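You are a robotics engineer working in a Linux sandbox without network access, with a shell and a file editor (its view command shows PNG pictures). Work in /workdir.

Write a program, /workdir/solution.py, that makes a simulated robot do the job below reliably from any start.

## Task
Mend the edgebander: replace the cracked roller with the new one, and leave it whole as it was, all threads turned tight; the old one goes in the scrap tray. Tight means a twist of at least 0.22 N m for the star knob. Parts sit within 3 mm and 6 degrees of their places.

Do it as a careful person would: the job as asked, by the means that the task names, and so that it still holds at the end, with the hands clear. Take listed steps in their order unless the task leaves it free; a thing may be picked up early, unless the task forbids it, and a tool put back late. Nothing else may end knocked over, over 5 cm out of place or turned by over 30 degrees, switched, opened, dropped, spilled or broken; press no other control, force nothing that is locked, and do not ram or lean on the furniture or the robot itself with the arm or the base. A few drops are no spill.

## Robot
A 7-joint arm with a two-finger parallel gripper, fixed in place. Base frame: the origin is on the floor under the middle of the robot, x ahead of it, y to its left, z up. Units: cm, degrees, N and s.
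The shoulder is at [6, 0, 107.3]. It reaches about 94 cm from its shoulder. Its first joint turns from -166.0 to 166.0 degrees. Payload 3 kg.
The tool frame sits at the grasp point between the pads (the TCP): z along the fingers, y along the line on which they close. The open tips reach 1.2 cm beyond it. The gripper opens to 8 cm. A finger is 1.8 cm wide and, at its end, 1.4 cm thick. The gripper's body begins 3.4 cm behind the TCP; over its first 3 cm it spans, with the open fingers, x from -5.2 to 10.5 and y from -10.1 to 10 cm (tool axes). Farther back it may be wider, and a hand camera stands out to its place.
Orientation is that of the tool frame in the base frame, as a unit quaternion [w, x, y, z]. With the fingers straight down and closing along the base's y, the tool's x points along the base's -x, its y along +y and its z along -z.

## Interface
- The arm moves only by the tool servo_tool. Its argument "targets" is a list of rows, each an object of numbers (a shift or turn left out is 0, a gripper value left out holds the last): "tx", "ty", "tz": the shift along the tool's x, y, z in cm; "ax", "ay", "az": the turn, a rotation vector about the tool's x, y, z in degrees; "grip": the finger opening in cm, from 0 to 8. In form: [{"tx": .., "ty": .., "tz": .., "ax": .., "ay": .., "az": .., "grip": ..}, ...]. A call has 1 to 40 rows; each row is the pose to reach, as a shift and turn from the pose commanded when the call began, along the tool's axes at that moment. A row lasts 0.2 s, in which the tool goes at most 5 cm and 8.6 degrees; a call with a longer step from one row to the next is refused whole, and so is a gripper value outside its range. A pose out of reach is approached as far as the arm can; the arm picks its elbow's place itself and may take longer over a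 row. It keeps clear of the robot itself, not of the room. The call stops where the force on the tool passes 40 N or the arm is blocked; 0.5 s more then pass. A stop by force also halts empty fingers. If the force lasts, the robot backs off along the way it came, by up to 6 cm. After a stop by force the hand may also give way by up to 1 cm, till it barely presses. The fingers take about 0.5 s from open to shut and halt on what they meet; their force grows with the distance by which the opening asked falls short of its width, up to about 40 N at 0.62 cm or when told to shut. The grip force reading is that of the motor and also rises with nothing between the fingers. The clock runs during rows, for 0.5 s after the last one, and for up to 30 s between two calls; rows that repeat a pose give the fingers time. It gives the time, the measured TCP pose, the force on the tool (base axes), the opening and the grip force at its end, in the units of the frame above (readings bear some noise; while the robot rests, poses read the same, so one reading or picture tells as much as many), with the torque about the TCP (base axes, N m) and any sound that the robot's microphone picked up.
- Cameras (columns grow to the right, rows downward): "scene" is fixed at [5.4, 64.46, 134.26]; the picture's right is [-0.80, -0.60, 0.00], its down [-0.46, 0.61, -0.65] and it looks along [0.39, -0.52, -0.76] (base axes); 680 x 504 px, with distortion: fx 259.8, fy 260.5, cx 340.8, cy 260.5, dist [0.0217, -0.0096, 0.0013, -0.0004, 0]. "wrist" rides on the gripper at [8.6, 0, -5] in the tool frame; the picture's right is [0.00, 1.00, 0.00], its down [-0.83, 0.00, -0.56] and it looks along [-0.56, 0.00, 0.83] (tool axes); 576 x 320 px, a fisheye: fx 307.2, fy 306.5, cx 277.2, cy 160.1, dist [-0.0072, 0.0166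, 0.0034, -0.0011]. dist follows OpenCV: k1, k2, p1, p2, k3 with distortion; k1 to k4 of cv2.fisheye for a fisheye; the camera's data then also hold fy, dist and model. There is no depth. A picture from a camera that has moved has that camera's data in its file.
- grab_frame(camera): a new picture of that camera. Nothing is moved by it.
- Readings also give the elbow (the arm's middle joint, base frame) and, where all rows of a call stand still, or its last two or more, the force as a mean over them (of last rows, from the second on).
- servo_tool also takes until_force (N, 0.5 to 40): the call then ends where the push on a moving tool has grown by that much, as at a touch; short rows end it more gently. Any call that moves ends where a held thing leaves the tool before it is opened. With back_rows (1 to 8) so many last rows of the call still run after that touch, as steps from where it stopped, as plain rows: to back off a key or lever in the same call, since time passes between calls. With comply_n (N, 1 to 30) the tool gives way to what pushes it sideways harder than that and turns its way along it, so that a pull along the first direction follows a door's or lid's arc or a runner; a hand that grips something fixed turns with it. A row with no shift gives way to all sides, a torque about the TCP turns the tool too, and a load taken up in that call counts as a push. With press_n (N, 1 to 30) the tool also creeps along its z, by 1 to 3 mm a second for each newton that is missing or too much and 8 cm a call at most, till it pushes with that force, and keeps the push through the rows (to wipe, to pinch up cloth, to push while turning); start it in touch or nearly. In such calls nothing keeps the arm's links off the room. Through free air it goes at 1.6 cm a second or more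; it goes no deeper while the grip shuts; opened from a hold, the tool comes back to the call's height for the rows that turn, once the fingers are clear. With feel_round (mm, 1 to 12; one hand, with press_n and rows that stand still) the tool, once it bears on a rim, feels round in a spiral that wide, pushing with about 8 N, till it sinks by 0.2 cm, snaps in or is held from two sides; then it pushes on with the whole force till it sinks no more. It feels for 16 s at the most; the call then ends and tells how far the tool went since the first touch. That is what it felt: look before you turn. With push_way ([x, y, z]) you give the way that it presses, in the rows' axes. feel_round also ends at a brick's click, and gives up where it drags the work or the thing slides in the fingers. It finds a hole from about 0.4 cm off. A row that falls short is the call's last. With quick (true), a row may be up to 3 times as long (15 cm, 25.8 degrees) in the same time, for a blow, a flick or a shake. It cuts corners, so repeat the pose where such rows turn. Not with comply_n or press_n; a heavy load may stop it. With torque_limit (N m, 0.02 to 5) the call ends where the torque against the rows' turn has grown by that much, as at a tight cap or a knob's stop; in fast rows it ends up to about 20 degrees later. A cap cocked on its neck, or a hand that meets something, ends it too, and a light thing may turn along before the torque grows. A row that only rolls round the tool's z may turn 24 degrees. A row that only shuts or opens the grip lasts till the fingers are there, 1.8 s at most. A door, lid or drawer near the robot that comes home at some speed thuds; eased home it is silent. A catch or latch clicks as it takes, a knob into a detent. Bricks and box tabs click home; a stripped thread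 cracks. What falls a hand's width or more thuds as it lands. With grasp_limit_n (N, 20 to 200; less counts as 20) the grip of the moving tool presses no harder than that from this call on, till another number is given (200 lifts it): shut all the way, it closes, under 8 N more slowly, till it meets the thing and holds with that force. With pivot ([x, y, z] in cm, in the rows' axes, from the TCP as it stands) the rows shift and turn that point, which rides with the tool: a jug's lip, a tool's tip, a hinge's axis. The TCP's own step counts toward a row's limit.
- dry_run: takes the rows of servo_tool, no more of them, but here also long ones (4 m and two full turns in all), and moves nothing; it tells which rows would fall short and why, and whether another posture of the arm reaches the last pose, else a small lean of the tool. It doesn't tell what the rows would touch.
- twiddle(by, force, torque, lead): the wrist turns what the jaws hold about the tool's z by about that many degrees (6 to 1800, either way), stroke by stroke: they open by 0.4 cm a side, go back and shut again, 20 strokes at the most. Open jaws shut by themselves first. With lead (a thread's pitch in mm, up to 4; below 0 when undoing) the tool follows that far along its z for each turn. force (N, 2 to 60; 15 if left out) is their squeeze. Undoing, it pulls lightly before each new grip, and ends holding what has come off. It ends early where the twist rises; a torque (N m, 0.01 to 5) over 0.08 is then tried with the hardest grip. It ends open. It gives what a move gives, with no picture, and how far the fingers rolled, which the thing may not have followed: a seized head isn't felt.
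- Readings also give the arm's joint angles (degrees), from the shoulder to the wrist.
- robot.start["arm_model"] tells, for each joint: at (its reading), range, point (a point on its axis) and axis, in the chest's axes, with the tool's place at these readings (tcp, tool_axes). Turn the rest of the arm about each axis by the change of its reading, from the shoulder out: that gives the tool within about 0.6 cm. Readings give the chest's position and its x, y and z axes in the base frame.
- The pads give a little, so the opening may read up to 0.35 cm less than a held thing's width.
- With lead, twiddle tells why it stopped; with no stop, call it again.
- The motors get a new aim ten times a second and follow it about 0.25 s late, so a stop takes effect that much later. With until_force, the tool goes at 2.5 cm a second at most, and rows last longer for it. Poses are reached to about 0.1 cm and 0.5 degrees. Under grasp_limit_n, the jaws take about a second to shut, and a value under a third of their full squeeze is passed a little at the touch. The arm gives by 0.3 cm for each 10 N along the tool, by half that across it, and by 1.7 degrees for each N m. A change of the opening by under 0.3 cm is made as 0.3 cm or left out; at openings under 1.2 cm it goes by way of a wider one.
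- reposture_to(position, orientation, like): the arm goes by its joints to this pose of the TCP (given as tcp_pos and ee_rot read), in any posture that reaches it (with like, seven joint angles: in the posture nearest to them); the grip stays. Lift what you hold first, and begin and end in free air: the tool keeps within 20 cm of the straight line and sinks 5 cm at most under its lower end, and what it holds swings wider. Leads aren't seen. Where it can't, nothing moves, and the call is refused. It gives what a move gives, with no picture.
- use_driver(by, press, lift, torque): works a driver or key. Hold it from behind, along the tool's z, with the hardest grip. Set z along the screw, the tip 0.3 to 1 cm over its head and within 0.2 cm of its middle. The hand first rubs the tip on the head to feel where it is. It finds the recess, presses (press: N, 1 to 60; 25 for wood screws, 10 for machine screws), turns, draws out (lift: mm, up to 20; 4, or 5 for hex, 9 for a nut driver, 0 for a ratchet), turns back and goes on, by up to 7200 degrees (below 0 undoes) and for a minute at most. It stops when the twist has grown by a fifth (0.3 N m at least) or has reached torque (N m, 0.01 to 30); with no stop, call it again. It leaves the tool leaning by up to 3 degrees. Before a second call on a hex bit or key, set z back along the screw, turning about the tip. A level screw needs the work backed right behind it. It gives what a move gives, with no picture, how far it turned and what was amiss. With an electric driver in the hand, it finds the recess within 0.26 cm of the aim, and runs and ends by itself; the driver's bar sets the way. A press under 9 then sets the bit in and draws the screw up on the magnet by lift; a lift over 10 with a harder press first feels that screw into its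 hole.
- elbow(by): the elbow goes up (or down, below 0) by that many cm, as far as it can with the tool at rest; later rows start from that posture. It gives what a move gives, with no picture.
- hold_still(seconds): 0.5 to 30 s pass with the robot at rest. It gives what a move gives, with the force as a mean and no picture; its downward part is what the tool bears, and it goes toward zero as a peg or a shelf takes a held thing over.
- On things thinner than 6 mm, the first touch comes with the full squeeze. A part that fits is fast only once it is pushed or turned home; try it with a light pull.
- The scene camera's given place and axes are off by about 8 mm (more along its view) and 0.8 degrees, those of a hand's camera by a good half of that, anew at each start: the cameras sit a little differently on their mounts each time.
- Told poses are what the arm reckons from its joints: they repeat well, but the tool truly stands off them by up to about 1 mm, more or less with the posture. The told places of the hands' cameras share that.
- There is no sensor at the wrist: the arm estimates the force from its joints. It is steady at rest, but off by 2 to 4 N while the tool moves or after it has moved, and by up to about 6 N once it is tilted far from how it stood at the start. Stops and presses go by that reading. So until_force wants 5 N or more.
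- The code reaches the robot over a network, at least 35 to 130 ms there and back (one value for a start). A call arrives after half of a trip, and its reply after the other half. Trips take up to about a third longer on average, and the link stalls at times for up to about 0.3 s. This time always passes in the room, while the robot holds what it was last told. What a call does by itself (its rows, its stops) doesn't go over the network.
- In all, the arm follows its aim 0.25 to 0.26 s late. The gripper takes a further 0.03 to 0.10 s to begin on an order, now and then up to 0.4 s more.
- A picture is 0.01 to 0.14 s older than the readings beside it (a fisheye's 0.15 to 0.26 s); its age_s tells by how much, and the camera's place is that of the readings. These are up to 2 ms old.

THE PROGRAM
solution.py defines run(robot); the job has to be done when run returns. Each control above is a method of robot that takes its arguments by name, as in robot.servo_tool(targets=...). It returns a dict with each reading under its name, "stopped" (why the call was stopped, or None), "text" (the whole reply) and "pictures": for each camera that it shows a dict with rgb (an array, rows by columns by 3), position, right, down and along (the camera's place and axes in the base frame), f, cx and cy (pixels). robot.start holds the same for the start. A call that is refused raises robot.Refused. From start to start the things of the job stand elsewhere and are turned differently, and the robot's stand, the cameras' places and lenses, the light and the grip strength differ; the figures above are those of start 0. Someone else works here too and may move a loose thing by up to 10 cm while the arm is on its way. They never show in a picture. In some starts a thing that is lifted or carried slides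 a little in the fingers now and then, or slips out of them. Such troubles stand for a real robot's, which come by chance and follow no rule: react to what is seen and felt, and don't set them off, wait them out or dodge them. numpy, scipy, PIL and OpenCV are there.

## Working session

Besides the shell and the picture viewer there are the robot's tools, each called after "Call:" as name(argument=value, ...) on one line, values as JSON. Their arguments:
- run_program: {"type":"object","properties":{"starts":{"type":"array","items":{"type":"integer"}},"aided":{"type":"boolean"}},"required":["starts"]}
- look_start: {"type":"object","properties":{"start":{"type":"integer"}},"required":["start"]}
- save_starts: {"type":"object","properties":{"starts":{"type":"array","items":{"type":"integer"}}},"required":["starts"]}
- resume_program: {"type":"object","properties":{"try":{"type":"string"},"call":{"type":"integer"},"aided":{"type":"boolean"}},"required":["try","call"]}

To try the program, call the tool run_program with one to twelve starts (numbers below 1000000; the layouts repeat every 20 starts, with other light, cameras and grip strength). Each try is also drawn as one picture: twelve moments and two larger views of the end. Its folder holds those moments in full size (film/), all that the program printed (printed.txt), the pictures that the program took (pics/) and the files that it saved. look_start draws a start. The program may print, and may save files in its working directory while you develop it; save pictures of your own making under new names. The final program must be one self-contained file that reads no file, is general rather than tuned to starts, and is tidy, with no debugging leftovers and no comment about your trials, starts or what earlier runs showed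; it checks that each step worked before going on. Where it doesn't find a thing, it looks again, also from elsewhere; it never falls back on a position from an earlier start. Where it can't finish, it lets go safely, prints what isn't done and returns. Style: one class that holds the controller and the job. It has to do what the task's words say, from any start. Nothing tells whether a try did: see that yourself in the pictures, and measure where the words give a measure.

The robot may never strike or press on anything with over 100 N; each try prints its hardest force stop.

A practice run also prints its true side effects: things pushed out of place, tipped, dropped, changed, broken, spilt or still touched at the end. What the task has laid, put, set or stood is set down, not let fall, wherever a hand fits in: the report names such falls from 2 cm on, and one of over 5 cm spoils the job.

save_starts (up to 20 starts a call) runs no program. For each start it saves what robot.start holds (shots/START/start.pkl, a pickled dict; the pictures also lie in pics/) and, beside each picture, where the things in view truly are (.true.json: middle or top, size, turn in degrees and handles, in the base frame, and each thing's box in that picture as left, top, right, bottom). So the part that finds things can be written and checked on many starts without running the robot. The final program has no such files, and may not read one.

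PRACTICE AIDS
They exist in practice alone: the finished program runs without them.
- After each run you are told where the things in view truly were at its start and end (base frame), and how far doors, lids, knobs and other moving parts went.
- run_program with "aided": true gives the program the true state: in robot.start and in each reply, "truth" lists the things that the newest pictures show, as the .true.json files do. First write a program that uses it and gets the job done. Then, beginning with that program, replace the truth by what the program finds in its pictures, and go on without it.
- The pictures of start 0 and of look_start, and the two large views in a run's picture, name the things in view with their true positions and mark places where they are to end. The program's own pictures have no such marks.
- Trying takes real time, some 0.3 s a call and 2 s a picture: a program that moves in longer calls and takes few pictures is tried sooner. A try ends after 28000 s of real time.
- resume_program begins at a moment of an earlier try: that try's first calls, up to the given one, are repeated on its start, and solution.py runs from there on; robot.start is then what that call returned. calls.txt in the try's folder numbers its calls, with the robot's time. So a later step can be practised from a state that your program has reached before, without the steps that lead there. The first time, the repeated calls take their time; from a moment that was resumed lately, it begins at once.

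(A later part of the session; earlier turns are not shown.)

```bash
cd /workdir && python3 dev/results.py 029 all
```

```text
180 knob (-1.61 -2.43 9.85 -> p20 [-12.91 -3.31 -1.27] y-100 t180 OK1  
180 knob (-4.66 -6.96 9.88 -> p45 [-7.51 10.07 1.53] y153 t90 OK1  
180 knob (-5.45 -8.28 9.85 -> p68 [ -5.37 -15.73 -0.87] y9 t90 FAIL drag blocked blocked blocked 
180 bar (-0.85 1.57 9.10 -> p152 [2.62 5.23 1.73] y-176 t164 FAIL drag drag noroom noroom noroom HARD2
180 cracked (1.13 13.64 10.81 -> p168 [-14.49 3.47 -0.27] y3 t0 FAIL unseen noroom noroom unseen unseen 
180 new (4.40 28.21 4.53 -> p259 [ 4.44 28.36 0.13] y10 t0 OK1  
180 new (3.95 23.48 10.58 -> p269 [ 4.17 24.82 0.13] y12 t0 OK1  
181 knob (-2.59 -3.99 9.75 -> p20 [-15.07 -24.4 -1.34] y-118 t180 FAIL unseen unseen unseen unseen unseen 
181 bar (-2.81 2.37 9.13 -> p218 [-1.99 3.24 1.36] y10 t40 FAIL unseen reach missed reach missed 
181 cracked (0.04 2.11 10.72 -> p262 [0.49 7.84 3.36] y99 t139 FAIL unseen unseen unseen unseen unseen 
181 new (7.97 26.15 6.64 -> p351 [ 7.91 26.15 -0.34] y-45 t0 OK1  
181 new (-0.74 28.93 10.57 -> pNone None OK1  
182 knob (-1.64 -2.45 9.80 -> p20 [-2.99 2.72 1.42] y-142 t90 OK2 drag 
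182 knob (-4.56 -7.09 9.71 -> p43 [-10.54 -15.17 -0.98] y48 t90 OK3 moved moved 
182 knob (-1.60 -2.40 9.79 -> p75 [-3.41 -1.66 1.42] y-153 t90 OK2 drag 
182 bar (-2.80 2.41 9.07 -> p93 [2.95 2.87 3.22] y-140 t134 OK1  
182 bar (-4.49 3.13 9.09 -> p121 [-4.12 4.56 1.72] y20 t19 OK1  
182 bar (-4.53 3.17 9.13 -> p131 [-0.1 11.14 1.92] y-89 t90 FAIL unseen unseen unseen unseen unseen 
182 cracked (0.01 0.51 10.70 -> p207 [-0.02 0.04 2.42] y0 t0 OK1  
182 cracked (0.18 9.15 10.81 -> p214 [4.22 5.28 2.02] y-44 t90 FAIL drag drag drag drag drag 
182 new (3.07 23.96 8.57 -> p235 [ 3. 25.14 -0.38] y-163 t0 OK1  
182 new (-12.45 27.30 6.64 -> p245 [-103.66 56.59 -74.38] y-166 t90 FAIL unseen unseen unseen unseen unseen 
183 knob (-5.94 -9.15 9.76 -> p20 [-4.85 -7.57 1.05] y-150 t0 OK1  
183 knob (-5.44 -8.33 9.77 -> p30 [ -2.94 -18.68 -1.35] y31 t180 FAIL unseen unseen unseen unseen unseen 
183 bar (-2.83 2.33 9.15 -> p214 [13.82 3.17 -1.95] y54 t0 OK3 drag blocked 
183 bar (-2.77 -2.38 9.11 -> p232 [ 5.41 -9.2 0.45] y70 t180 OK1  
183 bar (-2.77 -2.41 9.06 -> p239 [ 0.74 -4.39 1.85] y-151 t21 OK1  
183 bar (-4.57 -3.29 9.08 -> p249 [ 2.79 -19.03 -1.95] y66 t180 FAIL unseen unseen unseen unseen unseen 
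183 cracked (-0.56 3.65 10.71 -> p325 [2.72 4.09 2.05] y-31 t90 FAIL drag drag drag noroom noroom 
183 new (-13.28 23.74 9.90 -> pNone None OK1  
186 knob (-4.58 -7.08 9.73 -> p20 [-19.96 0.46 -75.34] y-136 t180 FAIL unseen unseen unseen unseen unseen 
186 bar (-0.91 -1.61 9.12 -> p268 [ 3.45 -5.81 0.46] y135 t180 OK1  
186 bar (-0.94 -1.57 9.08 -> p278 [ 2.81 -8.01 0.46] y89 t0 OK2 drag 
186 bar (-2.80 -2.42 9.10 -> p288 [ 1.12 -5.74 1.86] y-32 t23 OK1  
186 bar (-2.73 -2.46 9.13 -> p300 [ 1.54 -2.92 1.56] y-91 t90 FAIL noroom noroom noroom noroom noroom 
186 cracked (0.03 0.53 10.69 -> p322 [-0.02 -0.09 2.46] y64 t0 OK1  
186 cracked (0.09 10.98 10.72 -> p332 [11.44 -1.5 -0.34] y155 t90 OK1  
186 new (0.84 23.34 10.64 -> p350 [ 0.81 26.07 -0.34] y-118 t0 OK1  
186 new (-10.27 27.04 5.38 -> p360 [-10.22 27.06 -0.34] y-118 t0 OK1  
187 knob (-5.44 -8.33 9.77 -> p20 [ -0.81 -22.42 -0.95] y82 t54 FAIL unseen unseen unseen unseen unseen 
187 bar (0.79 -0.79 9.09 -> p208 [ 3.48 -8.48 0.65] y-173 t177 OK3 drag drag HARD1
187 bar (-2.81 -2.42 9.14 -> p221 [ 1.57 -3.32 1.55] y68 t90 FAIL drag missed missed missed missed 
187 cracked (0.09 9.17 10.67 -> p249 [11.03 4.76 0.35] y8 t59 FAIL drag drag drag drag drag 
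187 new (-11.66 23.77 10.68 -> p274 [-11.63 23.95 -0.35] y-49 t180 OK1  
188 knob (-1.62 -2.49 9.79 -> p20 [ -4.57 -20.8 -1.36] y177 t0 FAIL unseen unseen unseen unseen unseen 
188 bar (-4.48 3.17 9.12 -> p224 [-5.87 8.99 0.44] y90 t180 OK2 drag 
188 bar (0.77 -0.78 9.00 -> p234 [2.56 0.22 5.14] y1 t180 OK1  
188 bar (-0.93 -1.55 9.12 -> p239 [ 1.31 -14.68 -0.56] y-105 t19 OK1  
188 bar (-4.47 -3.20 9.03 -> p251 [-2.83 -2. 1.54] y-99 t90 FAIL missed missed missed missed missed 
188 cracked (0.05 9.13 10.73 -> p273 [4.65 3.43 2.04] y10 t180 OK1  
188 cracked (0.00 3.13 10.65 -> p280 [3.45 3.42 2.04] y36 t90 FAIL drag drag drag drag noroom HARD2
188 new (-4.59 22.59 10.58 -> p305 [-4.92 24.4 -0.36] y137 t0 OK1  
188 new (-3.43 24.54 4.67 -> p315 [-3.32 24.6 -0.36] y136 t0 OK1  
193 knob (-3.65 -5.50 9.77 -> p20 [-32.88 58.57 -75.28] y-87 t180 FAIL unseen unseen unseen unseen unseen 
193 bar (-4.47 3.17 9.12 -> p210 [4.21 3.87 0.72] y-34 t3 FAIL noroom noroom noroom noroom noroom 
193 cracked (0.10 5.89 10.75 -> p222 [0.39 3.3 3.02] y24 t26 OK3 moved moved 
193 cracked (0.02 1.98 10.71 -> p246 [-11.92 15.74 -0.38] y-66 t90 OK2 drag HARD1
193 new (-11.27 28.59 5.38 -> pNone None OK1  
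193 new (2.56 25.35 10.54 -> p279 [ 2.64 26.92 -0.28] y164 t0 OK1  
{'star knob': [6, 13], 'bridge bar': [12, 20], 'cracked roller': [6, 12], 'new roller': [13, 14]}
```

```bash
cd /workdir; cat build.sh; wc -l src/*.py; ls runs | tail -5; cat src/a_geom.py src/b_model.py
```

```text
#!/bin/bash
# build.sh final | dev [extra files]
cd /workdir
cat src/a_geom.py src/b_model.py src/c_vision.py src/d_job.py > dev/lib.py
cp dev/lib.py solution.py
if [ "$1" != final ]; then shift; cat dev/trace.py "$@" >> solution.py; fi
python3 -m py_compile solution.py && wc -l dev/lib.py
  160 src/a_geom.py
   89 src/b_model.py
  263 src/c_vision.py
  648 src/d_job.py
 1160 total
029_start183
029_start186
029_start187
029_start188
029_start193
"""Mend the edgebander: swap its cracked roller for the new one.

The star knob and the bridge bar come off and are parked, the cracked roller goes into
the scrap tray, and new roller, bar and knob go on in the leaflet's order. Things are
found by fitting their outlines to the pictures. Units: cm, degrees, N and s.
"""
from contextlib import suppress
from itertools import product
from types import SimpleNamespace

import cv2
import numpy as np
from scipy.optimize import least_squares
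from scipy.spatial.transform import Rotation

UP = np.array([0.0, 0.0, 1.0])


# ---------------------------------------------------------------- poses and shapes

def pose(position=(0, 0, 0), turn=(0, 0, 0)):
    """A 4x4 pose from a position and a rotation vector."""
    matrix = np.eye(4)
    matrix[:3, :3] = Rotation.from_rotvec(np.asarray(turn, float), degrees=True).as_matrix()
    matrix[:3, 3] = position
    return matrix


def level(x=0.0, y=0.0, z=0.0, yaw=0.0):
    return pose((x, y, z), (0, 0, yaw))


def pitched(angle):
    return pose(turn=(0, angle, 0))


def raised(place, height):
    return pose(height * UP) @ place


def spun(place, yaw):
    """A pose turned about the plumb line through its origin."""
    return level(*place[:3, 3], yaw) @ pose(-place[:3, 3]) @ place


def inverse(matrix):
    return np.linalg.inv(matrix)


def carry(matrix, points):
    return np.asarray(points, float) @ matrix[:3, :3].T + matrix[:3, 3]


def turn_of(matrix):
    return Rotation.from_matrix(matrix[:3, :3]).as_rotvec(degrees=True)


def yaw_of(matrix):
    return float(np.degrees(np.arctan2(matrix[1, 0], matrix[0, 0])))


def tilt_of(matrix):
    return float(np.degrees(np.arccos(np.clip(matrix[2, 2], -1, 1))))


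def azimuth_of(matrix):
    return float(np.degrees(np.arctan2(matrix[1, 3], matrix[0, 3])))


def apart(first, second):
    return float(np.linalg.norm(first[:3, 3] - second[:3, 3]))


def as_rows(steps):
    return [dict(zip(("tx", "ty", "tz", "ax", "ay", "az"), map(float, step))) for step in steps]


def wrap(angle, period=360.0):
    return (angle + period / 2) % period - period / 2


def unit(vectors):
    return vectors / (np.linalg.norm(vectors, axis=-1, keepdims=True) + 1e-9)


def box(xs, ys, zs, radius=0.0):
    """An upright box with corners of that radius, as points and outward normals along its rim."""
    centre, half = np.mean([xs, ys], axis=1), np.ptp([xs, ys], axis=1) / 2 - radius
    corners = centre + half * np.array([(1, -1), (1, 1), (-1, 1), (-1, -1)])
    core, angles = [], []
    for side, (start, end) in enumerate(zip(corners, np.roll(corners, -1, axis=0))):
        count = int(np.clip(np.linalg.norm(end - start) / 0.15, 2, 60))
        bend = np.arange(1, 8) / 8 if radius else []
        core += [*np.linspace(start, end, count), *[end] * len(bend)]
        angles += [side] * count + [side + share for share in bend]
    normals = np.column_stack([function(np.array(angles) * np.pi / 2) for function in (np.cos, np.sin)])
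    return SimpleNamespace(rim=core + radius * normals, normals=normals, zs=zs,
                           centre=centre, half=half, radius=radius, lobe=0.0)


def cylinder(centre, radius, zs, lobe=0.0):
    """An upright cylinder; with `lobe`, a six-lobed star whose valleys are that deep."""
    angles = np.linspace(0, 2 * np.pi, 72, endpoint=False)
    radii = radius - lobe * (1 - np.cos(6 * angles)) / 2
    rim = np.column_stack([np.cos(angles), np.sin(angles)]) * radii[:, None] + centre
    normals = unit(np.roll(rim, -1, axis=0) - np.roll(rim, 1, axis=0))[:, ::-1] * (1, -1)
    return SimpleNamespace(rim=rim, normals=normals, zs=zs,
                           centre=np.array(centre, float), half=np.zeros(2), radius=radius, lobe=lobe)


def distance_to(solids, points):
    """Signed distance of points to the nearest of the (pose, shapes) solids."""
    nearest = np.full(np.shape(points)[:-1], np.inf)
    for place, shapes in solids:
        local = carry(inverse(place), points)
        for shape in shapes:
            flat = np.abs(local[..., :2] - shape.centre) - shape.half
            side = np.linalg.norm(np.maximum(flat, 0), axis=-1) + np.minimum(flat.max(axis=-1), 0) - shape.radius
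            if shape.lobe:
                side += shape.lobe * (1 - np.cos(6 * np.arctan2(flat[..., 1], flat[..., 0]))) / 2
            height = np.maximum(shape.zs[0] - local[..., 2], local[..., 2] - shape.zs[1])
            gap = np.hypot(np.maximum(side, 0), np.maximum(height, 0)) + np.minimum(np.maximum(side, height), 0)
            nearest = np.minimum(nearest, gap)
    return nearest


def rim_points(shapes):
    return np.vstack([np.column_stack([shape.rim[::2], np.full(len(shape.rim[::2]), z)])
                      for shape in shapes for z in shape.zs])


def clearance(place, shapes, solids):
    """The least gap between placed shapes and the solids; below 0 where they overlap."""
    theirs = np.vstack([carry(where, rim_points(parts)) for where, parts in solids])
    return min(distance_to(solids, carry(place, rim_points(shapes))).min(),
               distance_to([(place, shapes)], theirs).min())


def silhouette(shapes, eye):
    """Points on the joint outline of shapes as seen from `eye`, with tangents and outward directions."""
    pieces = []
    for shape in shapes:
        count = len(shape.rim)
        normals = np.column_stack([shape.normals, np.zeros(count)])
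        facing = np.sum(shape.normals * (eye[:2] - shape.rim), axis=1) > 0
        for z, sign in zip(shape.zs, (-1, 1)):
            keep = facing != (sign * (eye[2] - z) > 0)
            points = np.column_stack([shape.rim, np.full(count, z)])
            pieces.append((points[keep], np.cross(UP, normals[keep]), normals[keep] + sign * UP))
        heights = np.arange(shape.zs[0] + 0.1, shape.zs[1] - 0.05, 0.15)
        for index in np.flatnonzero(facing != np.roll(facing, -1)):
            pair = [index, (index + 1) % count]
            points = np.append(shape.rim[pair].mean(axis=0), 0) + heights[:, None] * UP
            pieces.append((points, 0 * points + UP, 0 * points + normals[pair].mean(axis=0)))
    points, tangents, outward = (np.concatenate(column) for column in zip(*pieces))
    rays = points[:, None] + unit(eye - points)[:, None] * np.arange(-3, 3, 0.08)[:, None]
    free = distance_to([(np.eye(4), shapes)], rays).min(axis=1) > -0.012
    return points[free], tangents[free], outward[free]


# ---------------------------------------------------------------- the things of the job

# The machine's frame: origin on the plate's top at the spindle, x towards the rear post.
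USUAL_BENCH_HEIGHT = 74.0
BENCH_Z = -2.4
STUD_TOP = 6.8
THREAD_PITCH_MM = 1.25
TIGHT_NM = 0.45     # twice the least that counts as tight
UNDOING_NM = 1.0
BENCH = box((-60, 60), (-100, 100), (BENCH_Z - 9, BENCH_Z))
BASE = box((-8.6, 8.4), (-12.0, 18.0), (BENCH_Z, -0.02))
PLATE = box((-8.3, 8.1), (-11.7, 17.7), (-0.01, 0.0))
COIL = [cylinder((5.5, 12.3), 4.4, (0.5, 2.9)), cylinder((5.5, 12.3), 5.1, (0.0, 0.5))]
FITTINGS = COIL + [
    cylinder((5.5, 12.3), 0.7, (0.0, 3.6)),                                                 # coil's axle
    box((-1.3, 1.1), (-14.2, 20.2), (BENCH_Z, -1.4)),                                       # lugs
    box((-2.0, -1.6), (5.0, 18.0), (0.0, 2.6)), box((-2.0, 0.3), (5.0, 18.0), (0.0, 0.6)),  # fences
    box((-2.0, -1.6), (-12.0, -5.0), (0.0, 2.6)), box((-2.0, 0.3), (-12.0, -5.0), (0.0, 0.6)),
    cylinder((5.0, 0.0), 0.9, (0.0, 4.7)), cylinder((5.0, 0.0), 0.4, (4.7, 6.2)),           # rear post
    cylinder((0.0, 0.0), 0.6, (0.0, 4.7)), cylinder((0.0, 0.0), 0.4, (4.7, STUD_TOP)),      # spindle
]
TRAY_FLOOR = -1.0
TRAY_INSIDE = (6.1, 4.6)
TRAY_WALLS = [box((-6.5, 6.5), (-5.0, 5.0), (-1.4, TRAY_FLOOR)),
              box((-6.5, -6.1), (-5.0, 5.0), (-1.4, 1.4)), box((6.1, 6.5), (-5.0, 5.0), (-1.4, 1.4)),
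              box((-6.5, 6.5), (-5.0, -4.6), (-1.4, 1.4)), box((-6.5, 6.5), (4.6, 5.0), (-1.4, 1.4))]

# Per thing: `rests` are its ways of lying (turn from upright, height of its middle, period of
# its yaw), `period` is its symmetry about its own z, `half` half its height, `grip` the TCP's
# height over its middle, `width` what the jaws close on and `seat` its place on the machine.
NEW, OLD, BAR, KNOB, TRAY = "new roller", "cracked roller", "bridge bar", "star knob", "scrap tray"
ROLLER = dict(shapes=[cylinder((0, 0), 2.1, (-1.87, 1.87)), cylinder((0, 0), 1.87, (-2.1, 2.1))],
              rests=[((0, 0, 0), 2.1, 0), ((0, 90, 0), 2.1, 180)], period=0, half=2.1,
              grip=1.45, width=4.2, seat=level(0, 0, 2.5))
THINGS = {
    NEW: SimpleNamespace(colour="orange", **ROLLER),
    OLD: SimpleNamespace(colour="brown", **ROLLER),
    BAR: SimpleNamespace(
        colour="yellow", shapes=[box((-4.1, 4.1), (-1.6, 1.6), (-0.5, 0.5))],
        rests=[((0, 0, 0), 0.5, 180), ((90, 0, 0), 1.6, 180)], period=180, half=0.5,
        grip=0.9, width=3.2, seat=level(2.5, 0, 5.2)),
    KNOB: SimpleNamespace(
        colour="black", shapes=[cylinder((0, 0), 1.8, (-0.26, 0.95), lobe=0.34), cylinder((0, 0), 1.0, (-1.15, -0.26))],
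        rests=[((0, 0, 0), 1.15, 60), ((0, 180, 0), 1.15, 60), ((0, 90, 0), 1.56, 360), ((0, 58, 0), 1.46, 360)],
        period=60, half=1.15, grip=0.85, width=3.4, seat=level(0, 0, 6.85)),
    TRAY: SimpleNamespace(
        colour="red", shapes=[box((-6.5, 6.5), (-5.0, 5.0), (-1.4, 1.4), radius=1.0)],
        rests=[((0, 0, 0), 1.4, 180)], period=180, half=1.4),
}

TIP = 1.2
DOWN = pose(turn=(0, 180, 0))
PALM = [box((-3.4, 3.4), (-10.3, 10.3), (-12.0, -3.3)), box((-5.2, -3.4), (-4.0, 4.0), (-12.0, -3.3)),
        box((3.4, 10.7), (-2.5, 2.5), (-9.0, -3.2))]

ATTEMPTS = 6
OVERHEAD = 11.0     # the TCP's height over the plate at which the empty hand passes over all parts
FREE_UP_TO = np.array([11.0, 43.0])                 # beyond this x and y stand the leaflet and the wall
WORKPLACE = box((-25, 23), (-19, 54), (-9, 9))      # what lies outside belongs to other jobs

# Places of the hand (x, y, z, yaw) in the machine's frame, and free places on its plate.
SURVEY_POSES = [(0, 0, 20, 0), (-1, 6, 13, 0), (0, 0, 13, 75), (-1, -6, 13, 0), (0, 0, 13, -75), (0, 0, 12, 0)]
LOOKOUTS = [(-10, 22, 24, 0), (-10, -4, 24, 0), (-6, 38, 24, 0), (2, 12, 24, 60), (2, 6, 24, -60), (-20, 10, 26, 0)]
PARKING = [(-6.2, y) for y in (-9.5, -7, -4, 0, 4, 8, 12, 15)]


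def fingers(opening):
    """The two fingers in the tool's frame."""
    inner = opening / 2
    return [box((-half, half), sorted((side * inner, side * (inner + thick))), zs)
            for side in (-1, 1)
            for half, thick, zs in ((0.9, 1.45, (-0.3, TIP)), (1.05, 2.0, (-1.6, -0.3)), (1.1, 2.7, (-3.4, -1.6)))]


def heading_of(tool):
    """The way that the hand camera faces, from the line on which the jaws close."""
    return float(np.degrees(np.arctan2(-tool[0, 1], tool[1, 1])))


def lean_of(name, place):
    """How far a thing is from upright; all but the knob are the same either way up."""
    return tilt_of(place) if name == KNOB else abs(wrap(tilt_of(place), 180))


def entry_of(name):
    """How far above its seat a part is when its underside is level with the stud's top."""
    return STUD_TOP + THINGS[name].half - THINGS[name].seat[2, 3]
```

```bash
cd /workdir; cat src/c_vision.py
```

```text
# ---------------------------------------------------------------- pictures

def ramp(values, zero, one):
    return np.clip((values - zero) / (one - zero), 0, 1)


def make_view(picture, hand=None):
    """A picture with its camera's pose and maps of how well each pixel fits each colour."""
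    rgb = cv2.GaussianBlur(picture["rgb"].astype(np.float32), (0, 0), 0.6)
    logs = np.log(rgb + 2)
    warm, gold = logs[..., 0] - logs[..., 1], logs[..., 1] - logs[..., 2]
    pale = (np.abs(warm - 0.15) < 0.22) & (np.abs(gold - 0.12) < 0.2) & (rgb.min(axis=2) > 35) & (rgb.max(axis=2) < 250)
    if pale.sum() < 100:
        pale = np.ones_like(pale)
    warm, gold = warm - np.median(warm[pale]), gold - np.median(gold[pale])
    light = rgb[..., 1] / np.median(rgb[..., 1][pale])
    grey = ramp(np.hypot(warm, gold), 0.3, 0.17)
    colours = {
        "yellow": ramp(gold - 1.5 * np.maximum(warm, 0.15), 0.15, 0.45) * ramp(warm, -0.1, 0.05),
        "orange": ramp(warm, 0.33, 0.47) * ramp(gold, 0.35, 0.6),
        "red": ramp(warm, 0.35, 0.6) * ramp(gold - 0.3 * warm, 0.25, 0.1),
        "brown": (ramp(warm + gold, 0.15, 0.35) * ramp(warm - gold, 0.35, 0.15)
                  * ramp(warm, 0.55, 0.45) * ramp(gold, 1.1, 0.9)),
        "black": ramp(np.hypot(warm, gold), 0.45, 0.3) * ramp(light, 0.85, 0.25),
        "grey": grey * ramp(light, 0.45, 0.65),
    }
    camera = np.eye(4)
    camera[:3, :3] = Rotation.from_matrix(np.column_stack([picture[k] for k in ("right", "down", "along")])).as_matrix()
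    camera[:3, 3] = picture["position"]
    return SimpleNamespace(rgb=rgb, light=light, colours=colours, camera=camera, hand=hand or [],
                           fisheye=picture["model"] == "fisheye", dist=np.asarray(picture["dist"], float),
                           focal=np.array([picture["f"], picture["fy"]]),
                           centre=np.array([picture["cx"], picture["cy"]]))


def to_pixels(view, points):
    """Pixels of points given in the camera's frame; points behind it land far outside."""
    k = view.dist
    flat = points[..., :2] / np.maximum(points[..., 2:], 1e-3)
    r = np.linalg.norm(flat, axis=-1, keepdims=True) + 1e-9
    if view.fisheye:
        angle = np.arctan(r)
        flat = flat / r * angle * np.polyval([*k[3::-1], 1], angle ** 2)
    else:
        x, y, r2 = flat[..., :1], flat[..., 1:], np.minimum(r * r, 3.5)
        flat = flat * np.polyval([k[4], k[1], k[0], 1], r2) + np.concatenate(
            [2 * k[2] * x * y + k[3] * (r2 + 2 * x * x), k[2] * (r2 + 2 * y * y) + 2 * k[3] * x * y], axis=-1)
    return flat * view.focal + view.centre


def project(view, points):
    return to_pixels(view, carry(inverse(view.camera), points))


def on_plane(view, pixels, z):
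    """Where the rays through these pixels meet the level plane at height z."""
    matrix = np.array([[view.focal[0], 0, view.centre[0]], [0, view.focal[1], view.centre[1]], [0, 0, 1]])
    undistort = cv2.fisheye.undistortPoints if view.fisheye else cv2.undistortPoints
    flat = undistort(np.asarray(pixels, float).reshape(-1, 1, 2), matrix, view.dist).reshape(-1, 2)
    rays = np.column_stack([flat, np.ones(len(flat))]) @ view.camera[:3, :3].T
    return view.camera[:3, 3] + rays * (z - view.camera[2, 3]) / np.minimum(rays[:, 2:], -1e-3)


def in_picture(view, pixels, margin=0.0):
    size = np.array(view.light.shape[::-1])
    return np.all((pixels >= margin) & (pixels <= size - 1 - margin), axis=-1)


def sample(image, pixels):
    """Bilinear samples of an image at an array of pixels."""
    limit = np.array(image.shape[1::-1]) - 1.001
    pixels = np.clip(pixels, 0, limit)
    x, y = pixels[..., 0].astype(int), pixels[..., 1].astype(int)
    a, b = pixels[..., 0] - x, pixels[..., 1] - y
    if image.ndim == 3:
        a, b = a[..., None], b[..., None]
    return ((image[y, x] * (1 - a) + image[y, x + 1] * a) * (1 - b)
            + (image[y + 1, x] * (1 - a) + image[y + 1, x + 1] * a) * b)


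def in_sight(view, points, solids, margin=0.1):
    """Which points lie in the picture with neither a solid nor a finger in front of them."""
    offsets = view.camera[:3, 3] - points
    steps = np.arange(0.5, 14, 0.3)[:, None]
    clear = distance_to(solids, points[:, None] + unit(offsets)[:, None] * steps).min(axis=1, initial=9) > margin
    if view.hand:
        near = view.camera[:3, 3] - unit(offsets)[:, None] * np.arange(6, 14, 0.3)[:, None]
        clear &= distance_to(view.hand, near).min(axis=1, initial=9) > 0.15
    return clear & in_picture(view, project(view, points), 4)


def find_edges(view, place, shapes, colour, solids, reach):
    """Outline points of a placed shape and where the picture shows them, within `reach` pixels.

    Returns points in the shape's frame, edge pixels, edge normals and how many were sought.
    """
    local, tangents, outward = silhouette(shapes, carry(inverse(place), view.camera[:3, 3]))
    keep = in_sight(view, carry(place, local), solids)
    local, tangents, outward = local[keep], tangents[keep], outward[keep]
    pixels, along, out = (project(view, carry(place, local + step)) for step in (0, 0.01 * tangents, 0.01 * outward))
    normals = unit(along - pixels)[:, ::-1] * (1, -1)
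    normals *= np.sign(np.sum(normals * (out - pixels), axis=1, keepdims=True))
    offsets = np.arange(-reach, reach + 0.01, 0.5)

    def profile(image, shift):
        return sample(image, pixels[:, None] + normals[:, None] * (offsets + shift)[:, None])

    if colour == "bright":
        strength = np.maximum(profile(view.rgb, -1) - profile(view.rgb, 1), 0).mean(axis=2)
        brighter = profile(view.light, -4) > 1.08 * profile(view.light, 3)
        score = strength * profile(view.colours["grey"], -2.5) * brighter
    elif colour == "black":
        strength = np.maximum(profile(view.rgb, 1) - profile(view.rgb, -1), 0).max(axis=2)
        ratio = profile(view.rgb, -2.5).sum(axis=2) / (profile(view.rgb, 2.5).sum(axis=2) + 1)
        score = 4 * np.sqrt(strength) * ramp(ratio, 0.9, 0.55) * ramp(profile(view.colours[colour], -2.5), 0.1, 0.6)
    else:
        strength = np.linalg.norm(profile(view.rgb, -1) - profile(view.rgb, 1), axis=2)
        change = profile(view.colours[colour], -2.5) - profile(view.colours[colour], 2.5)
        score = np.sqrt(strength) * np.maximum(change - 0.3, 0) * 4
    peaks = (strength[:, 1:-1] >= strength[:, :-2]) & (strength[:, 1:-1] > strength[:, 2:])
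    score = score[:, 1:-1] * peaks * (1 - 0.5 * (offsets[1:-1] / reach) ** 2)
    best, rows = score.argmax(axis=1), np.arange(len(local))
    before, peak, after = (strength[rows, best + shift] for shift in range(3))
    found = offsets[best + 1] + 0.25 * (after - before) / np.maximum(2 * peak - before - after, 1e-6)
    edges = pixels + normals * found[:, None]
    good = (score[rows, best] > 2.5) & in_picture(view, edges, 2)
    return local[good], edges[good], normals[good], len(local)


def softened(misfits, scale):
    """Misfits whose squares sum to the Cauchy loss, so that stray edges weigh little."""
    return np.sign(misfits) * scale * np.sqrt(np.log1p((misfits / scale) ** 2))


def fit_outlines(views, place, outlines, freedom, reaches, axes=None, mount_freedom=np.zeros(6)):
    """Move a thing, and if allowed the camera on its mount, till its outlines match the views.

    `outlines` lists (pose in the thing, shape, colour, solids in the thing's frame that may
    hide it). `freedom` gives the expected error of its shift and turn along `axes`.
    Returns the pose, the mount's correction and the share of the outline that matches.
    """
    spread = np.concatenate([freedom, mount_freedom])
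    free = np.flatnonzero(spread)
    pivot = pose(place[:3, 3])
    if axes is not None:
        pivot[:3, :3] = axes[:3, :3]
    rest = inverse(pivot) @ place

    def unpack(values):
        full = np.zeros(12)
        full[free] = values * spread[free]
        return pivot @ pose(full[:3], full[3:6]) @ rest, pose(full[6:9], full[9:])

    def misfits(values):
        moved, mount = unpack(values)
        return np.concatenate([
            np.sum((to_pixels(view, carry(inverse(view.camera @ mount) @ moved, points)) - edges) * normals, axis=1)
            for view, points, edges, normals in matches])

    values, match = np.zeros(len(free)), 0.0
    for reach in reaches:
        moved, mount = unpack(values)
        matches, sought = [], 0
        for view in views:
            corrected = SimpleNamespace(**{**vars(view), "camera": view.camera @ mount})
            for offset, shapes, colour, solids in outlines:
                solids = [(moved @ where, parts) for where, parts in solids]
                points, edges, normals, count = find_edges(corrected, moved @ offset, shapes, colour, solids, reach)
                matches.append((view, carry(offset, points), edges, normals))
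                sought += count
        found = sum(len(points) for _, points, _, _ in matches)
        if found < 12:
            return moved, mount, 0.0
        scale, prior = max(0.4, reach / 6), 0.5 * np.sqrt(max(found / 30, 1))
        values = least_squares(lambda v: np.concatenate([softened(misfits(v), scale), prior * v]),
                               values, max_nfev=30).x
        match = np.sum(np.abs(misfits(values)) < 1.5) / max(sought, 50)
    return (*unpack(values), match)


def cover(view, solids):
    """The pixels that the solids cover."""
    mask = np.zeros(view.light.shape, np.uint8)
    for place, shapes in solids:
        for shape in shapes:
            pixels = np.clip(project(view, carry(place, rim_points([shape]))), -2000, 2000)
            cv2.fillConvexPoly(mask, cv2.convexHull(np.round(pixels * 4).astype(np.int32)), 1, shift=2)
    return mask > 0


def blobs(mask, least):
    """The connected patches of a mask as (patch, middle), largest first."""
    count, labels, stats, middles = cv2.connectedComponentsWithStats(mask.astype(np.uint8))
    order = sorted(range(1, count), key=lambda i: -stats[i, cv2.CC_STAT_AREA])
    return [(labels == i, middles[i]) for i in order[:25] if stats[i, cv2.CC_STAT_AREA] >= least]


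def spot_machine(view, plate_z):
    """The machine's rough pose, from the colours of bar, knob, coil and plate, and a score up to 1."""
    ring = np.array([(np.cos(a), np.sin(a), 0) for a in np.arange(8) * np.pi / 4])
    marks = [("yellow", [(x, y, 5.7) for x in (3.2, 4, 6) for y in (-1, 1)]),
             ("black", ring + (0, 0, 7.6)),
             ("brown", ring * 3 + (5.5, 12.3, 2.9))]
    inside = np.array([(-7, y, 0) for y in range(-10, 17, 4)] + [(x, -10, 0) for x in (-4, 3, 6.5)], float)
    outside = np.array([(-11, y, BENCH_Z) for y in range(-10, 17, 4)] + [(x, -15, BENCH_Z) for x in (-4, 3, 6.5)])
    best = (0.0, None)
    for _, middle in blobs(view.colours["yellow"] > 0.5, 5):
        seed = on_plane(view, middle, plate_z + 5.5)[0]
        if np.linalg.norm(seed[:2]) > 110:
            continue
        places = np.array([level(seed[0], seed[1], plate_z, yaw) @ level(-back, side)
                           for yaw in range(0, 360, 3) for back in (2.5, 3.3, 4.1, 4.9) for side in (-0.7, 0, 0.7)])

        def look_up(image, points):
            turned = np.einsum("nij,mj->nmi", places[:, :3, :3], np.array(points, float))
            pixels = project(view, turned + places[:, None, :3, 3])
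            return sample(image, pixels), in_picture(view, pixels)

        shares = [np.where(seen, value, 0.3).mean(axis=1)
                  for value, seen in (look_up(view.colours[colour], points) for colour, points in marks)]
        (plate, seen), (bench, also_seen) = look_up(view.light, inside), look_up(view.light, outside)
        contrast = ramp(plate / (bench + 0.01), 1.0, 1.2) * look_up(view.colours["grey"], inside)[0]
        shares.append(np.where(seen & also_seen, contrast, 0.3).mean(axis=1))
        scores = np.prod(shares, axis=0) ** 0.25
        if scores.max() > best[0]:
            best = (float(scores.max()), places[scores.argmax()])
    return best


def guesses(view, thing, supports, hidden):
    """Poses at which a thing would cover a patch of its colour, as (overlap, pose), best first.

    `supports` lists (height, test of a point) for the surfaces that it may lie on.
    """
    found = []
    for threshold in (0.3, 0.55, 0.8) if thing.colour == "black" else (0.5,):
        mask = ((view.colours[thing.colour] > threshold) & ~hidden).astype(np.uint8)
        for cleaning in (cv2.MORPH_CLOSE, cv2.MORPH_OPEN):
            mask = cv2.morphologyEx(mask, cleaning, np.ones((3, 3)))
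        for patch, middle in blobs(mask, 30):
            contours = cv2.findContours(patch.astype(np.uint8), cv2.RETR_EXTERNAL, cv2.CHAIN_APPROX_SIMPLE)[0]
            patch = cv2.fillConvexPoly(np.zeros_like(mask), cv2.convexHull(max(contours, key=len)), 1) > 0
            middle = np.argwhere(patch).mean(axis=0)[::-1]
            for floor, bears in supports:
                for turn, height, period in thing.rests:
                    centre = on_plane(view, middle, floor + height)[0]
                    if not bears(centre):
                        continue
                    tried = []
                    for yaw in np.arange(0, max(period, 1), 20 if period > 180 else 10):
                        place = level(*centre, yaw) @ pose(turn=turn)
                        covered = cover(view, [(place, thing.shapes)]) & ~hidden
                        if not 0.4 < patch.sum() / (covered.sum() + 1) < 1.8:
                            break
                        shift = centre - on_plane(view, np.argwhere(covered).mean(axis=0)[::-1], floor + height)[0]
                        place = pose(shift) @ place
                        covered = cover(view, [(place, thing.shapes)]) & ~hidden
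                        tried.append((np.sum(covered & patch) / np.sum(covered | patch), place))
                    if tried:
                        found.append(max(tried, key=lambda guess: guess[0]))
    return sorted(found, key=lambda guess: -guess[0])
```

```bash
cd /workdir; sed -n 1,330p src/d_job.py
```

```text
# ---------------------------------------------------------------- the controller and the job

class Setback(Exception):
    """A step did not work out; it is begun afresh from what can be seen."""


class OutOfReach(Setback):
    """The arm went as far as it can and fell short."""


class Mender:
    """Moves the arm, keeps track of the things and does the job."""

    def __init__(self, robot):
        self.robot = robot
        self.reading = robot.start
        self.mount = np.eye(4)      # correction of the hand camera's told pose
        self.machine = None
        self.places = {}            # where the things were last seen
        self.held = None            # the name of the thing in the hand
        self.hold = None            # its pose in the tool's frame
        self.failed_grasps = []     # poses of the tool at which a grasp went wrong

    # ------------------------------------------------------------ moving

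    @property
    def tool(self):
        turn = Rotation.from_quat(np.roll(self.reading["ee_rot"], -1))
        return pose(self.reading["tcp_pos"], turn.as_rotvec(degrees=True))

    @property
    def held_place(self):
        return self.tool @ self.hold

    def work(self, control, **arguments):
        """Work one of the robot's controls and keep its readings; True if nothing stopped it."""
        self.reading = control(**arguments)
        if self.held and (self.reading["opening"] < 1.5 or "left the tool" in (self.reading["stopped"] or "")):
            name, self.places[self.held] = self.held, self.held_place
            self.open(THINGS[name].width)   # the jaws may have closed on the spindle instead
            raise Setback(f"the {name} slipped out of the fingers")
        return not self.reading["stopped"]

    def rows(self, steps, **options):
        through = self.work(self.robot.servo_tool, targets=as_rows(steps), **options)
        if through and "out of reach" in self.reading["text"]:
            raise OutOfReach("the arm does not reach")
        return through

    def reaches(self, goal):
        """Whether the arm gets to a pose; which way round the wrist turns is left to `travel`."""
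        shift = inverse(self.tool) @ goal
        verdict = self.robot.dry_run(targets=as_rows([[*shift[:3, 3], *turn_of(shift)]]))["text"]
        return self.roll_at(goal)[1] > 15 and ("fall short" not in verdict or "joint 7" in verdict)

    def move(self, goal, speed, **options):
        """Take the tool straight to a pose, eased unless it feels its way; True if it got there."""
        shift = inverse(self.tool) @ goal
        way, turn = shift[:3, 3], turn_of(shift)
        count = int(min(max(np.linalg.norm(way) / speed, np.linalg.norm(turn) / 26) / 0.2 + 1, 39))
        shares = np.append(np.arange(1, count + 1) / count, 1)
        if "until_force" not in options:
            shares = shares ** 2 * (3 - 2 * shares)
        return self.rows(np.outer(shares, [*way, *turn]), **options)

    def go(self, goal, speed=14.0, **options):
        if not self.move(goal, speed, **options):
            raise Setback(f"the hand did not get through ({self.reading['stopped']})")

    def settle(self, goal):
        """Work off what is left between the tool and a pose that it has nearly reached."""
        for _ in range(3):
            if apart(self.tool, goal) > 0.04 or np.linalg.norm(turn_of(inverse(self.tool) @ goal)) > 0.4:
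                self.go(goal, 2.0)

    def feel(self, height, force=6.0, speed=0.75):
        """Creep up or down till something pushes back; True if it did."""
        return not self.move(raised(self.tool, height), speed, until_force=force)

    def open(self, opening):
        self.held = None
        if abs(opening - self.reading["opening"]) > 0.15:
            self.work(self.robot.servo_tool, targets=[{"grip": float(min(opening, 8))}])

    def shut(self, name):
        """Close the jaws on a thing, gently where they are to meet it."""
        width, before = THINGS[name].width, self.reading["opening"]
        steps = np.arange(min(before - 0.35, width + 0.35), width - 0.8, -0.35)
        if not self.work(self.robot.servo_tool, targets=[{"grip": float(grip)} for grip in [*steps, 0]]):
            self.work(self.robot.servo_tool, targets=[{"grip": 0}])
        if abs(self.reading["opening"] - width) > 0.65:
            self.open(before)
            raise Setback(f"the fingers missed the {name}")

    def roll_at(self, tool):
        """Roughly what the last joint reads with the tool at a pose, and how far that is from its stops."""
        low, high = self.robot.start["arm_model"]["range"][-1]
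        off_middle = wrap(azimuth_of(tool) - heading_of(tool) - (low + high) / 2)
        return (low + high) / 2 + off_middle, (high - low) / 2 - abs(off_middle)

    def solids(self, but=None):
        things = [(place, TRAY_WALLS if name == TRAY else THINGS[name].shapes)
                  for name, place in self.places.items() if name != but]
        return [(self.machine, [BENCH, BASE, *FITTINGS]), *things]

    def room(self, tool, opening, but=None):
        return clearance(tool, PALM + fingers(opening), self.solids(but))

    def among_parts(self, tool):
        return self.machine is not None and tool[2, 3] < self.machine[2, 3] + OVERHEAD - 0.5

    def lifted_clear(self, tool):
        """A pose, raised as far as the hand and what it holds need to pass over everything."""
        if self.machine is None:
            return tool
        if not self.held:
            tool = raised(tool, max(self.machine[2, 3] + OVERHEAD - tool[2, 3], 0))
        while self.room(tool, self.reading["opening"]) < 1.0 or (
                self.held and clearance(tool @ self.hold, THINGS[self.held].shapes, self.solids()) < 1.5):
            tool = raised(tool, 0.4)
        return tool

    def travel(self, goal, opening=None):
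        """Go up, across and down to a pose, turning the wrist the way that it can go."""
        start, speed = self.tool, 7.0 if self.held else 14.0
        rough = azimuth_of(goal) - azimuth_of(start) - self.roll_at(goal)[0] + self.reading["joint angles"][-1]
        swing = rough + wrap(heading_of(goal) - heading_of(start) - rough)
        way, lean = goal[:3, 3] - start[:3, 3], turn_of(inverse(spun(start, swing)) @ goal)

        def on_route(share):
            tool = pose(share * way) @ spun(start, share * swing) @ pose(turn=share * lean)
            return raised(tool, height - tool[2, 3])

        height = max(start[2, 3], goal[2, 3])
        effort = np.linalg.norm(way[:2]) + (abs(swing) + np.linalg.norm(lean)) / 10
        for share in np.linspace(0, 1, int(effort / 1.5) + 2):
            height = self.lifted_clear(on_route(share))[2, 3]
        if height > start[2, 3] + 0.15:
            self.go(on_route(0), speed / 2, **({"until_force": 15} if self.held or self.among_parts(start) else {}))
        if opening is not None:
            self.open(opening)
        beyond = self.machine is not None and np.any((inverse(self.machine) @ goal)[:2, 3] > FREE_UP_TO + 2)
        guard = {"until_force": 10} if beyond else {}
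        if effort > 0.3:
            for share in np.linspace(0, 1, int(abs(swing) / (150 if np.linalg.norm(lean) < 5 else 45)) + 2)[1:]:
                self.go(on_route(share), speed, **guard)
        if goal[2, 3] < height - 0.15:
            self.go(goal, speed / 2, **({"until_force": 10} if self.among_parts(goal) else {}))

    # ------------------------------------------------------------ seeing

    def look(self, camera="wrist"):
        picture = self.robot.grab_frame(camera=camera)["pictures"][camera]
        if camera != "wrist":
            return make_view(picture)
        view = make_view(picture, [(self.tool, fingers(self.reading["opening"]))])
        view.camera = view.camera @ self.mount
        return view

    def look_from(self, x, y, z, yaw=0.0):
        """A picture with the hand at a place in the machine's frame, or as near to it as it may go."""
        with suppress(OutOfReach):
            self.travel(self.machine @ level(*np.minimum((x, y), FREE_UP_TO), z, yaw) @ DOWN, 8.0)
        return self.look()

    def look_over(self, place, aside=0.0):
        x, y, z = (inverse(self.machine) @ place)[:3, 3]
        return self.look_from(x, y + aside, max(z + 8, OVERHEAD))

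    def screens(self, place, but=None):
        """All that may hide a thing from the camera, in the thing's own frame."""
        held = [(self.held_place, THINGS[self.held].shapes)] if self.held else []
        return [(inverse(place) @ where, shapes) for where, shapes in self.solids(but) + held]

    def machine_outlines(self, *names):
        """The outlines of the plate and of the named parts in their seats."""
        return [(np.eye(4), [PLATE], "bright", self.screens(self.machine))] + [
            (THINGS[name].seat, THINGS[name].shapes, THINGS[name].colour, self.screens(self.machine, name))
            for name in names]

    def set_machine(self, place):
        self.machine = place
        self.places = {name: place @ THINGS[name].seat for name in (OLD, BAR, KNOB)}

    def sight_machine(self):
        """Get the hand camera over the machine, looking around for it if need be."""
        plate_z = USUAL_BENCH_HEIGHT - BENCH_Z
        home = pose(self.robot.start["tcp_pos"]) @ DOWN
        for azimuth in (0, 35, -35, 70, -70):
            self.machine = None
            self.travel(level(yaw=azimuth) @ home, 8.0)
            for camera in ("scene", "wrist"):
                score, place = spot_machine(self.look(camera), plate_z)
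                if score > 0.55:
                    self.travel(place @ level(-3, 0, 25) @ DOWN)
                    view = self.look()
                    score, place = spot_machine(view, plate_z)
                if score > 0.55:
                    self.set_machine(place)
                    place, _, match = fit_outlines([view], place, self.machine_outlines(BAR),
                                                   [2, 2, 0.5, 0, 0, 5], (20, 12, 6, 3))
                    if match > 0.35:
                        return self.set_machine(place)
        raise Setback("the edgebander is nowhere to be seen")

    def survey(self):
        """Measure the machine's pose and the hand camera's mount together, the height by a touch."""
        self.mount = np.eye(4)
        self.sight_machine()
        views = [self.look_from(*place) for place in SURVEY_POSES]
        outlines = self.machine_outlines(BAR, KNOB)
        place, _, match = fit_outlines(views, self.machine, outlines, [1, 1, 2, 0, 0, 3], (20, 14, 8, 4),
                                       mount_freedom=[0.4, 0.4, 0, 0.6, 0.6, 0.6])
        if match < 0.5:
            raise Setback("the edgebander does not look as it should")
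        touch = THINGS[KNOB].seat[2, 3] + THINGS[KNOB].half + TIP
        self.go(place @ level(z=touch + 3.6) @ DOWN)
        self.open(0)
        if not any(self.feel(-4, speed=0.55) for _ in range(2)):
            raise Setback("the fingers did not feel the star knob")
        place[2, 3] = self.tool[2, 3] - touch
        self.go(raised(self.tool, 2))
        place, self.mount, match = fit_outlines(views, place, outlines, [1, 1, 0, 0, 0, 3], (20, 14, 8, 4, 3, 2.5),
                                                mount_freedom=[0.4, 0.4, 0.6, 0.6, 0.6, 0.6])
        if match < 0.5:
            raise Setback("the edgebander does not look as it should")
        self.set_machine(place)

    def spindle_lift(self, name, place):
        """How far above its seat a part sits on the spindle; None if it is not on the spindle."""
        if name == TRAY:
            return None
        shift = (inverse(self.machine) @ place)[:3, 3] - THINGS[name].seat[:3, 3]
        return shift[2] if np.linalg.norm(shift[:2]) < 0.6 and shift[2] > -0.6 else None

    def in_tray(self, point):
        return TRAY in self.places and bool(np.all(np.abs(carry(inverse(self.places[TRAY]), point)[:2]) < TRAY_INSIDE))

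    def guess(self, name, view):
        """Likely poses of a loose thing in a view, best first."""
        def on_plate(point):
            return distance_to([(self.machine, [BASE])], np.append(point[:2], z - 1)) < 0

        def on_bench(point):
            ours = distance_to([(self.machine, [WORKPLACE])], point) < 0
            return ours and not on_plate(point) and (name == TRAY or not self.in_tray(point))

        z = self.machine[2, 3]
        supports = [(z + BENCH_Z, on_bench)]
        if name != TRAY:
            supports += [(z, on_plate), (z + BENCH_Z + THINGS[TRAY].half + TRAY_FLOOR, self.in_tray)]
        hidden = cover(view, view.hand + [(self.machine, COIL)])
        return [place for overlap, place in guesses(view, THINGS[name], supports, hidden) if overlap > 0.45]

    def measure(self, name, views, start, freedom=None):
        """Fit a thing to views, by default as it rests; gives how well it matches and its pose."""
        thing = THINGS[name]
        if freedom is None:
            yaw = 0 if thing.period == 0 and lean_of(name, start) < 5 else 10
            freedom = [1, 1, 0.03, 0, 0, yaw] if self.spindle_lift(name, start) is None else [0.04, 0.1, 0.4, 0, 0, yaw]
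        outline = (np.eye(4), thing.shapes, thing.colour, self.screens(start, name))
        axes = level(yaw=heading_of(self.tool))
        place, _, match = fit_outlines(views, start, [outline], freedom, (14, 8, 4, 3), axes)
        return match, place

    def possible(self, name, place):
        """Whether a thing can be at a place: not in the middle of something else."""
        on_spindle = self.spindle_lift(name, place) is not None
        return name == TRAY or on_spindle or distance_to(self.solids(name), place[:3, 3]) > 0.1

    def recognise(self, name, views):
        """Find a thing in near views, lying, leaning or on the spindle, and note its pose; True if it is there."""
        thing = THINGS[name]
        starts = [place for view in views for place in self.guess(name, view)[:4]]
        if name != TRAY:
            starts += [self.machine @ thing.seat @ level(z=lift, yaw=yaw)
                       for lift in np.arange(0, entry_of(name) + 0.4, 0.6)
                       for yaw in ((0, 20, 40) if name == KNOB else (0,))]
        fits = sorted((self.measure(name, views, start) for start in starts), key=lambda fit: -fit[0])
        if fits and fits[0][0] < 0.75 and name != TRAY:
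            leaning = [self.measure(name, views, place, [1, 1, 1, 15, 15, 15]) for _, place in fits[:4]]
            fits += [(match - 0.15, place) for match, place in leaning]
        fits = [(match, place) for match, place in fits if self.possible(name, place)]
        match, place = max(fits, key=lambda fit: fit[0], default=(0, None))
        there = match > (0.4 if name == TRAY else 0.55)
        if there:
            self.places[name] = place
        return there

    def still_there(self, name, view, enough):
        """Measure a thing where it is thought to be; True if it has not moved."""
        match, place = self.measure(name, [view], self.places[name])
        there = match > enough and apart(place, self.places[name]) < 0.6
        if there:
            self.places[name] = place
        return there

    def inspect(self, name, rough):
        """Look from two sides at a place where a thing may be; True if it is there or close by."""
        for _ in range(3):
            if not self.recognise(name, [self.look_over(rough, aside) for aside in (-4, 4)]):
                return False
            if apart(rough, self.places[name]) < 5:
                return True
            rough = self.places[name]
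        return False

    def find(self, name):
        """Look for a thing where it was last, then from the lookouts; gives its pose."""
        if name in self.places:
            if self.still_there(name, self.look_over(self.places[name]), 0.5 if name == TRAY else 0.75):
                return self.places[name]
            if self.inspect(name, self.places.pop(name)):
                return self.places[name]
        tried = []
        for lookout in LOOKOUTS:
            for rough in self.guess(name, self.look_from(*lookout))[:3] + self.guess(name, self.look("scene"))[:2]:
                if all(apart(rough, other) > 3 for other in tried):
                    tried.append(rough)
                    if self.inspect(name, rough):
                        return self.places[name]
        self.places.pop(name, None)
        raise Setback(f"the {name} is nowhere to be seen")

    def measure_hold(self, view):
        """See how the held thing sits in the fingers; it mostly slides along them."""
        thing = THINGS[self.held]
        place, _, match = fit_outlines([view], self.held_place, [(np.eye(4), thing.shapes, thing.colour, [])],
                                       [0.02, 0.1, 0.4, 0, 0, 2 if thing.period else 0], (24, 14, 8, 4, 3), self.tool)
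        if match < 0.45:
```

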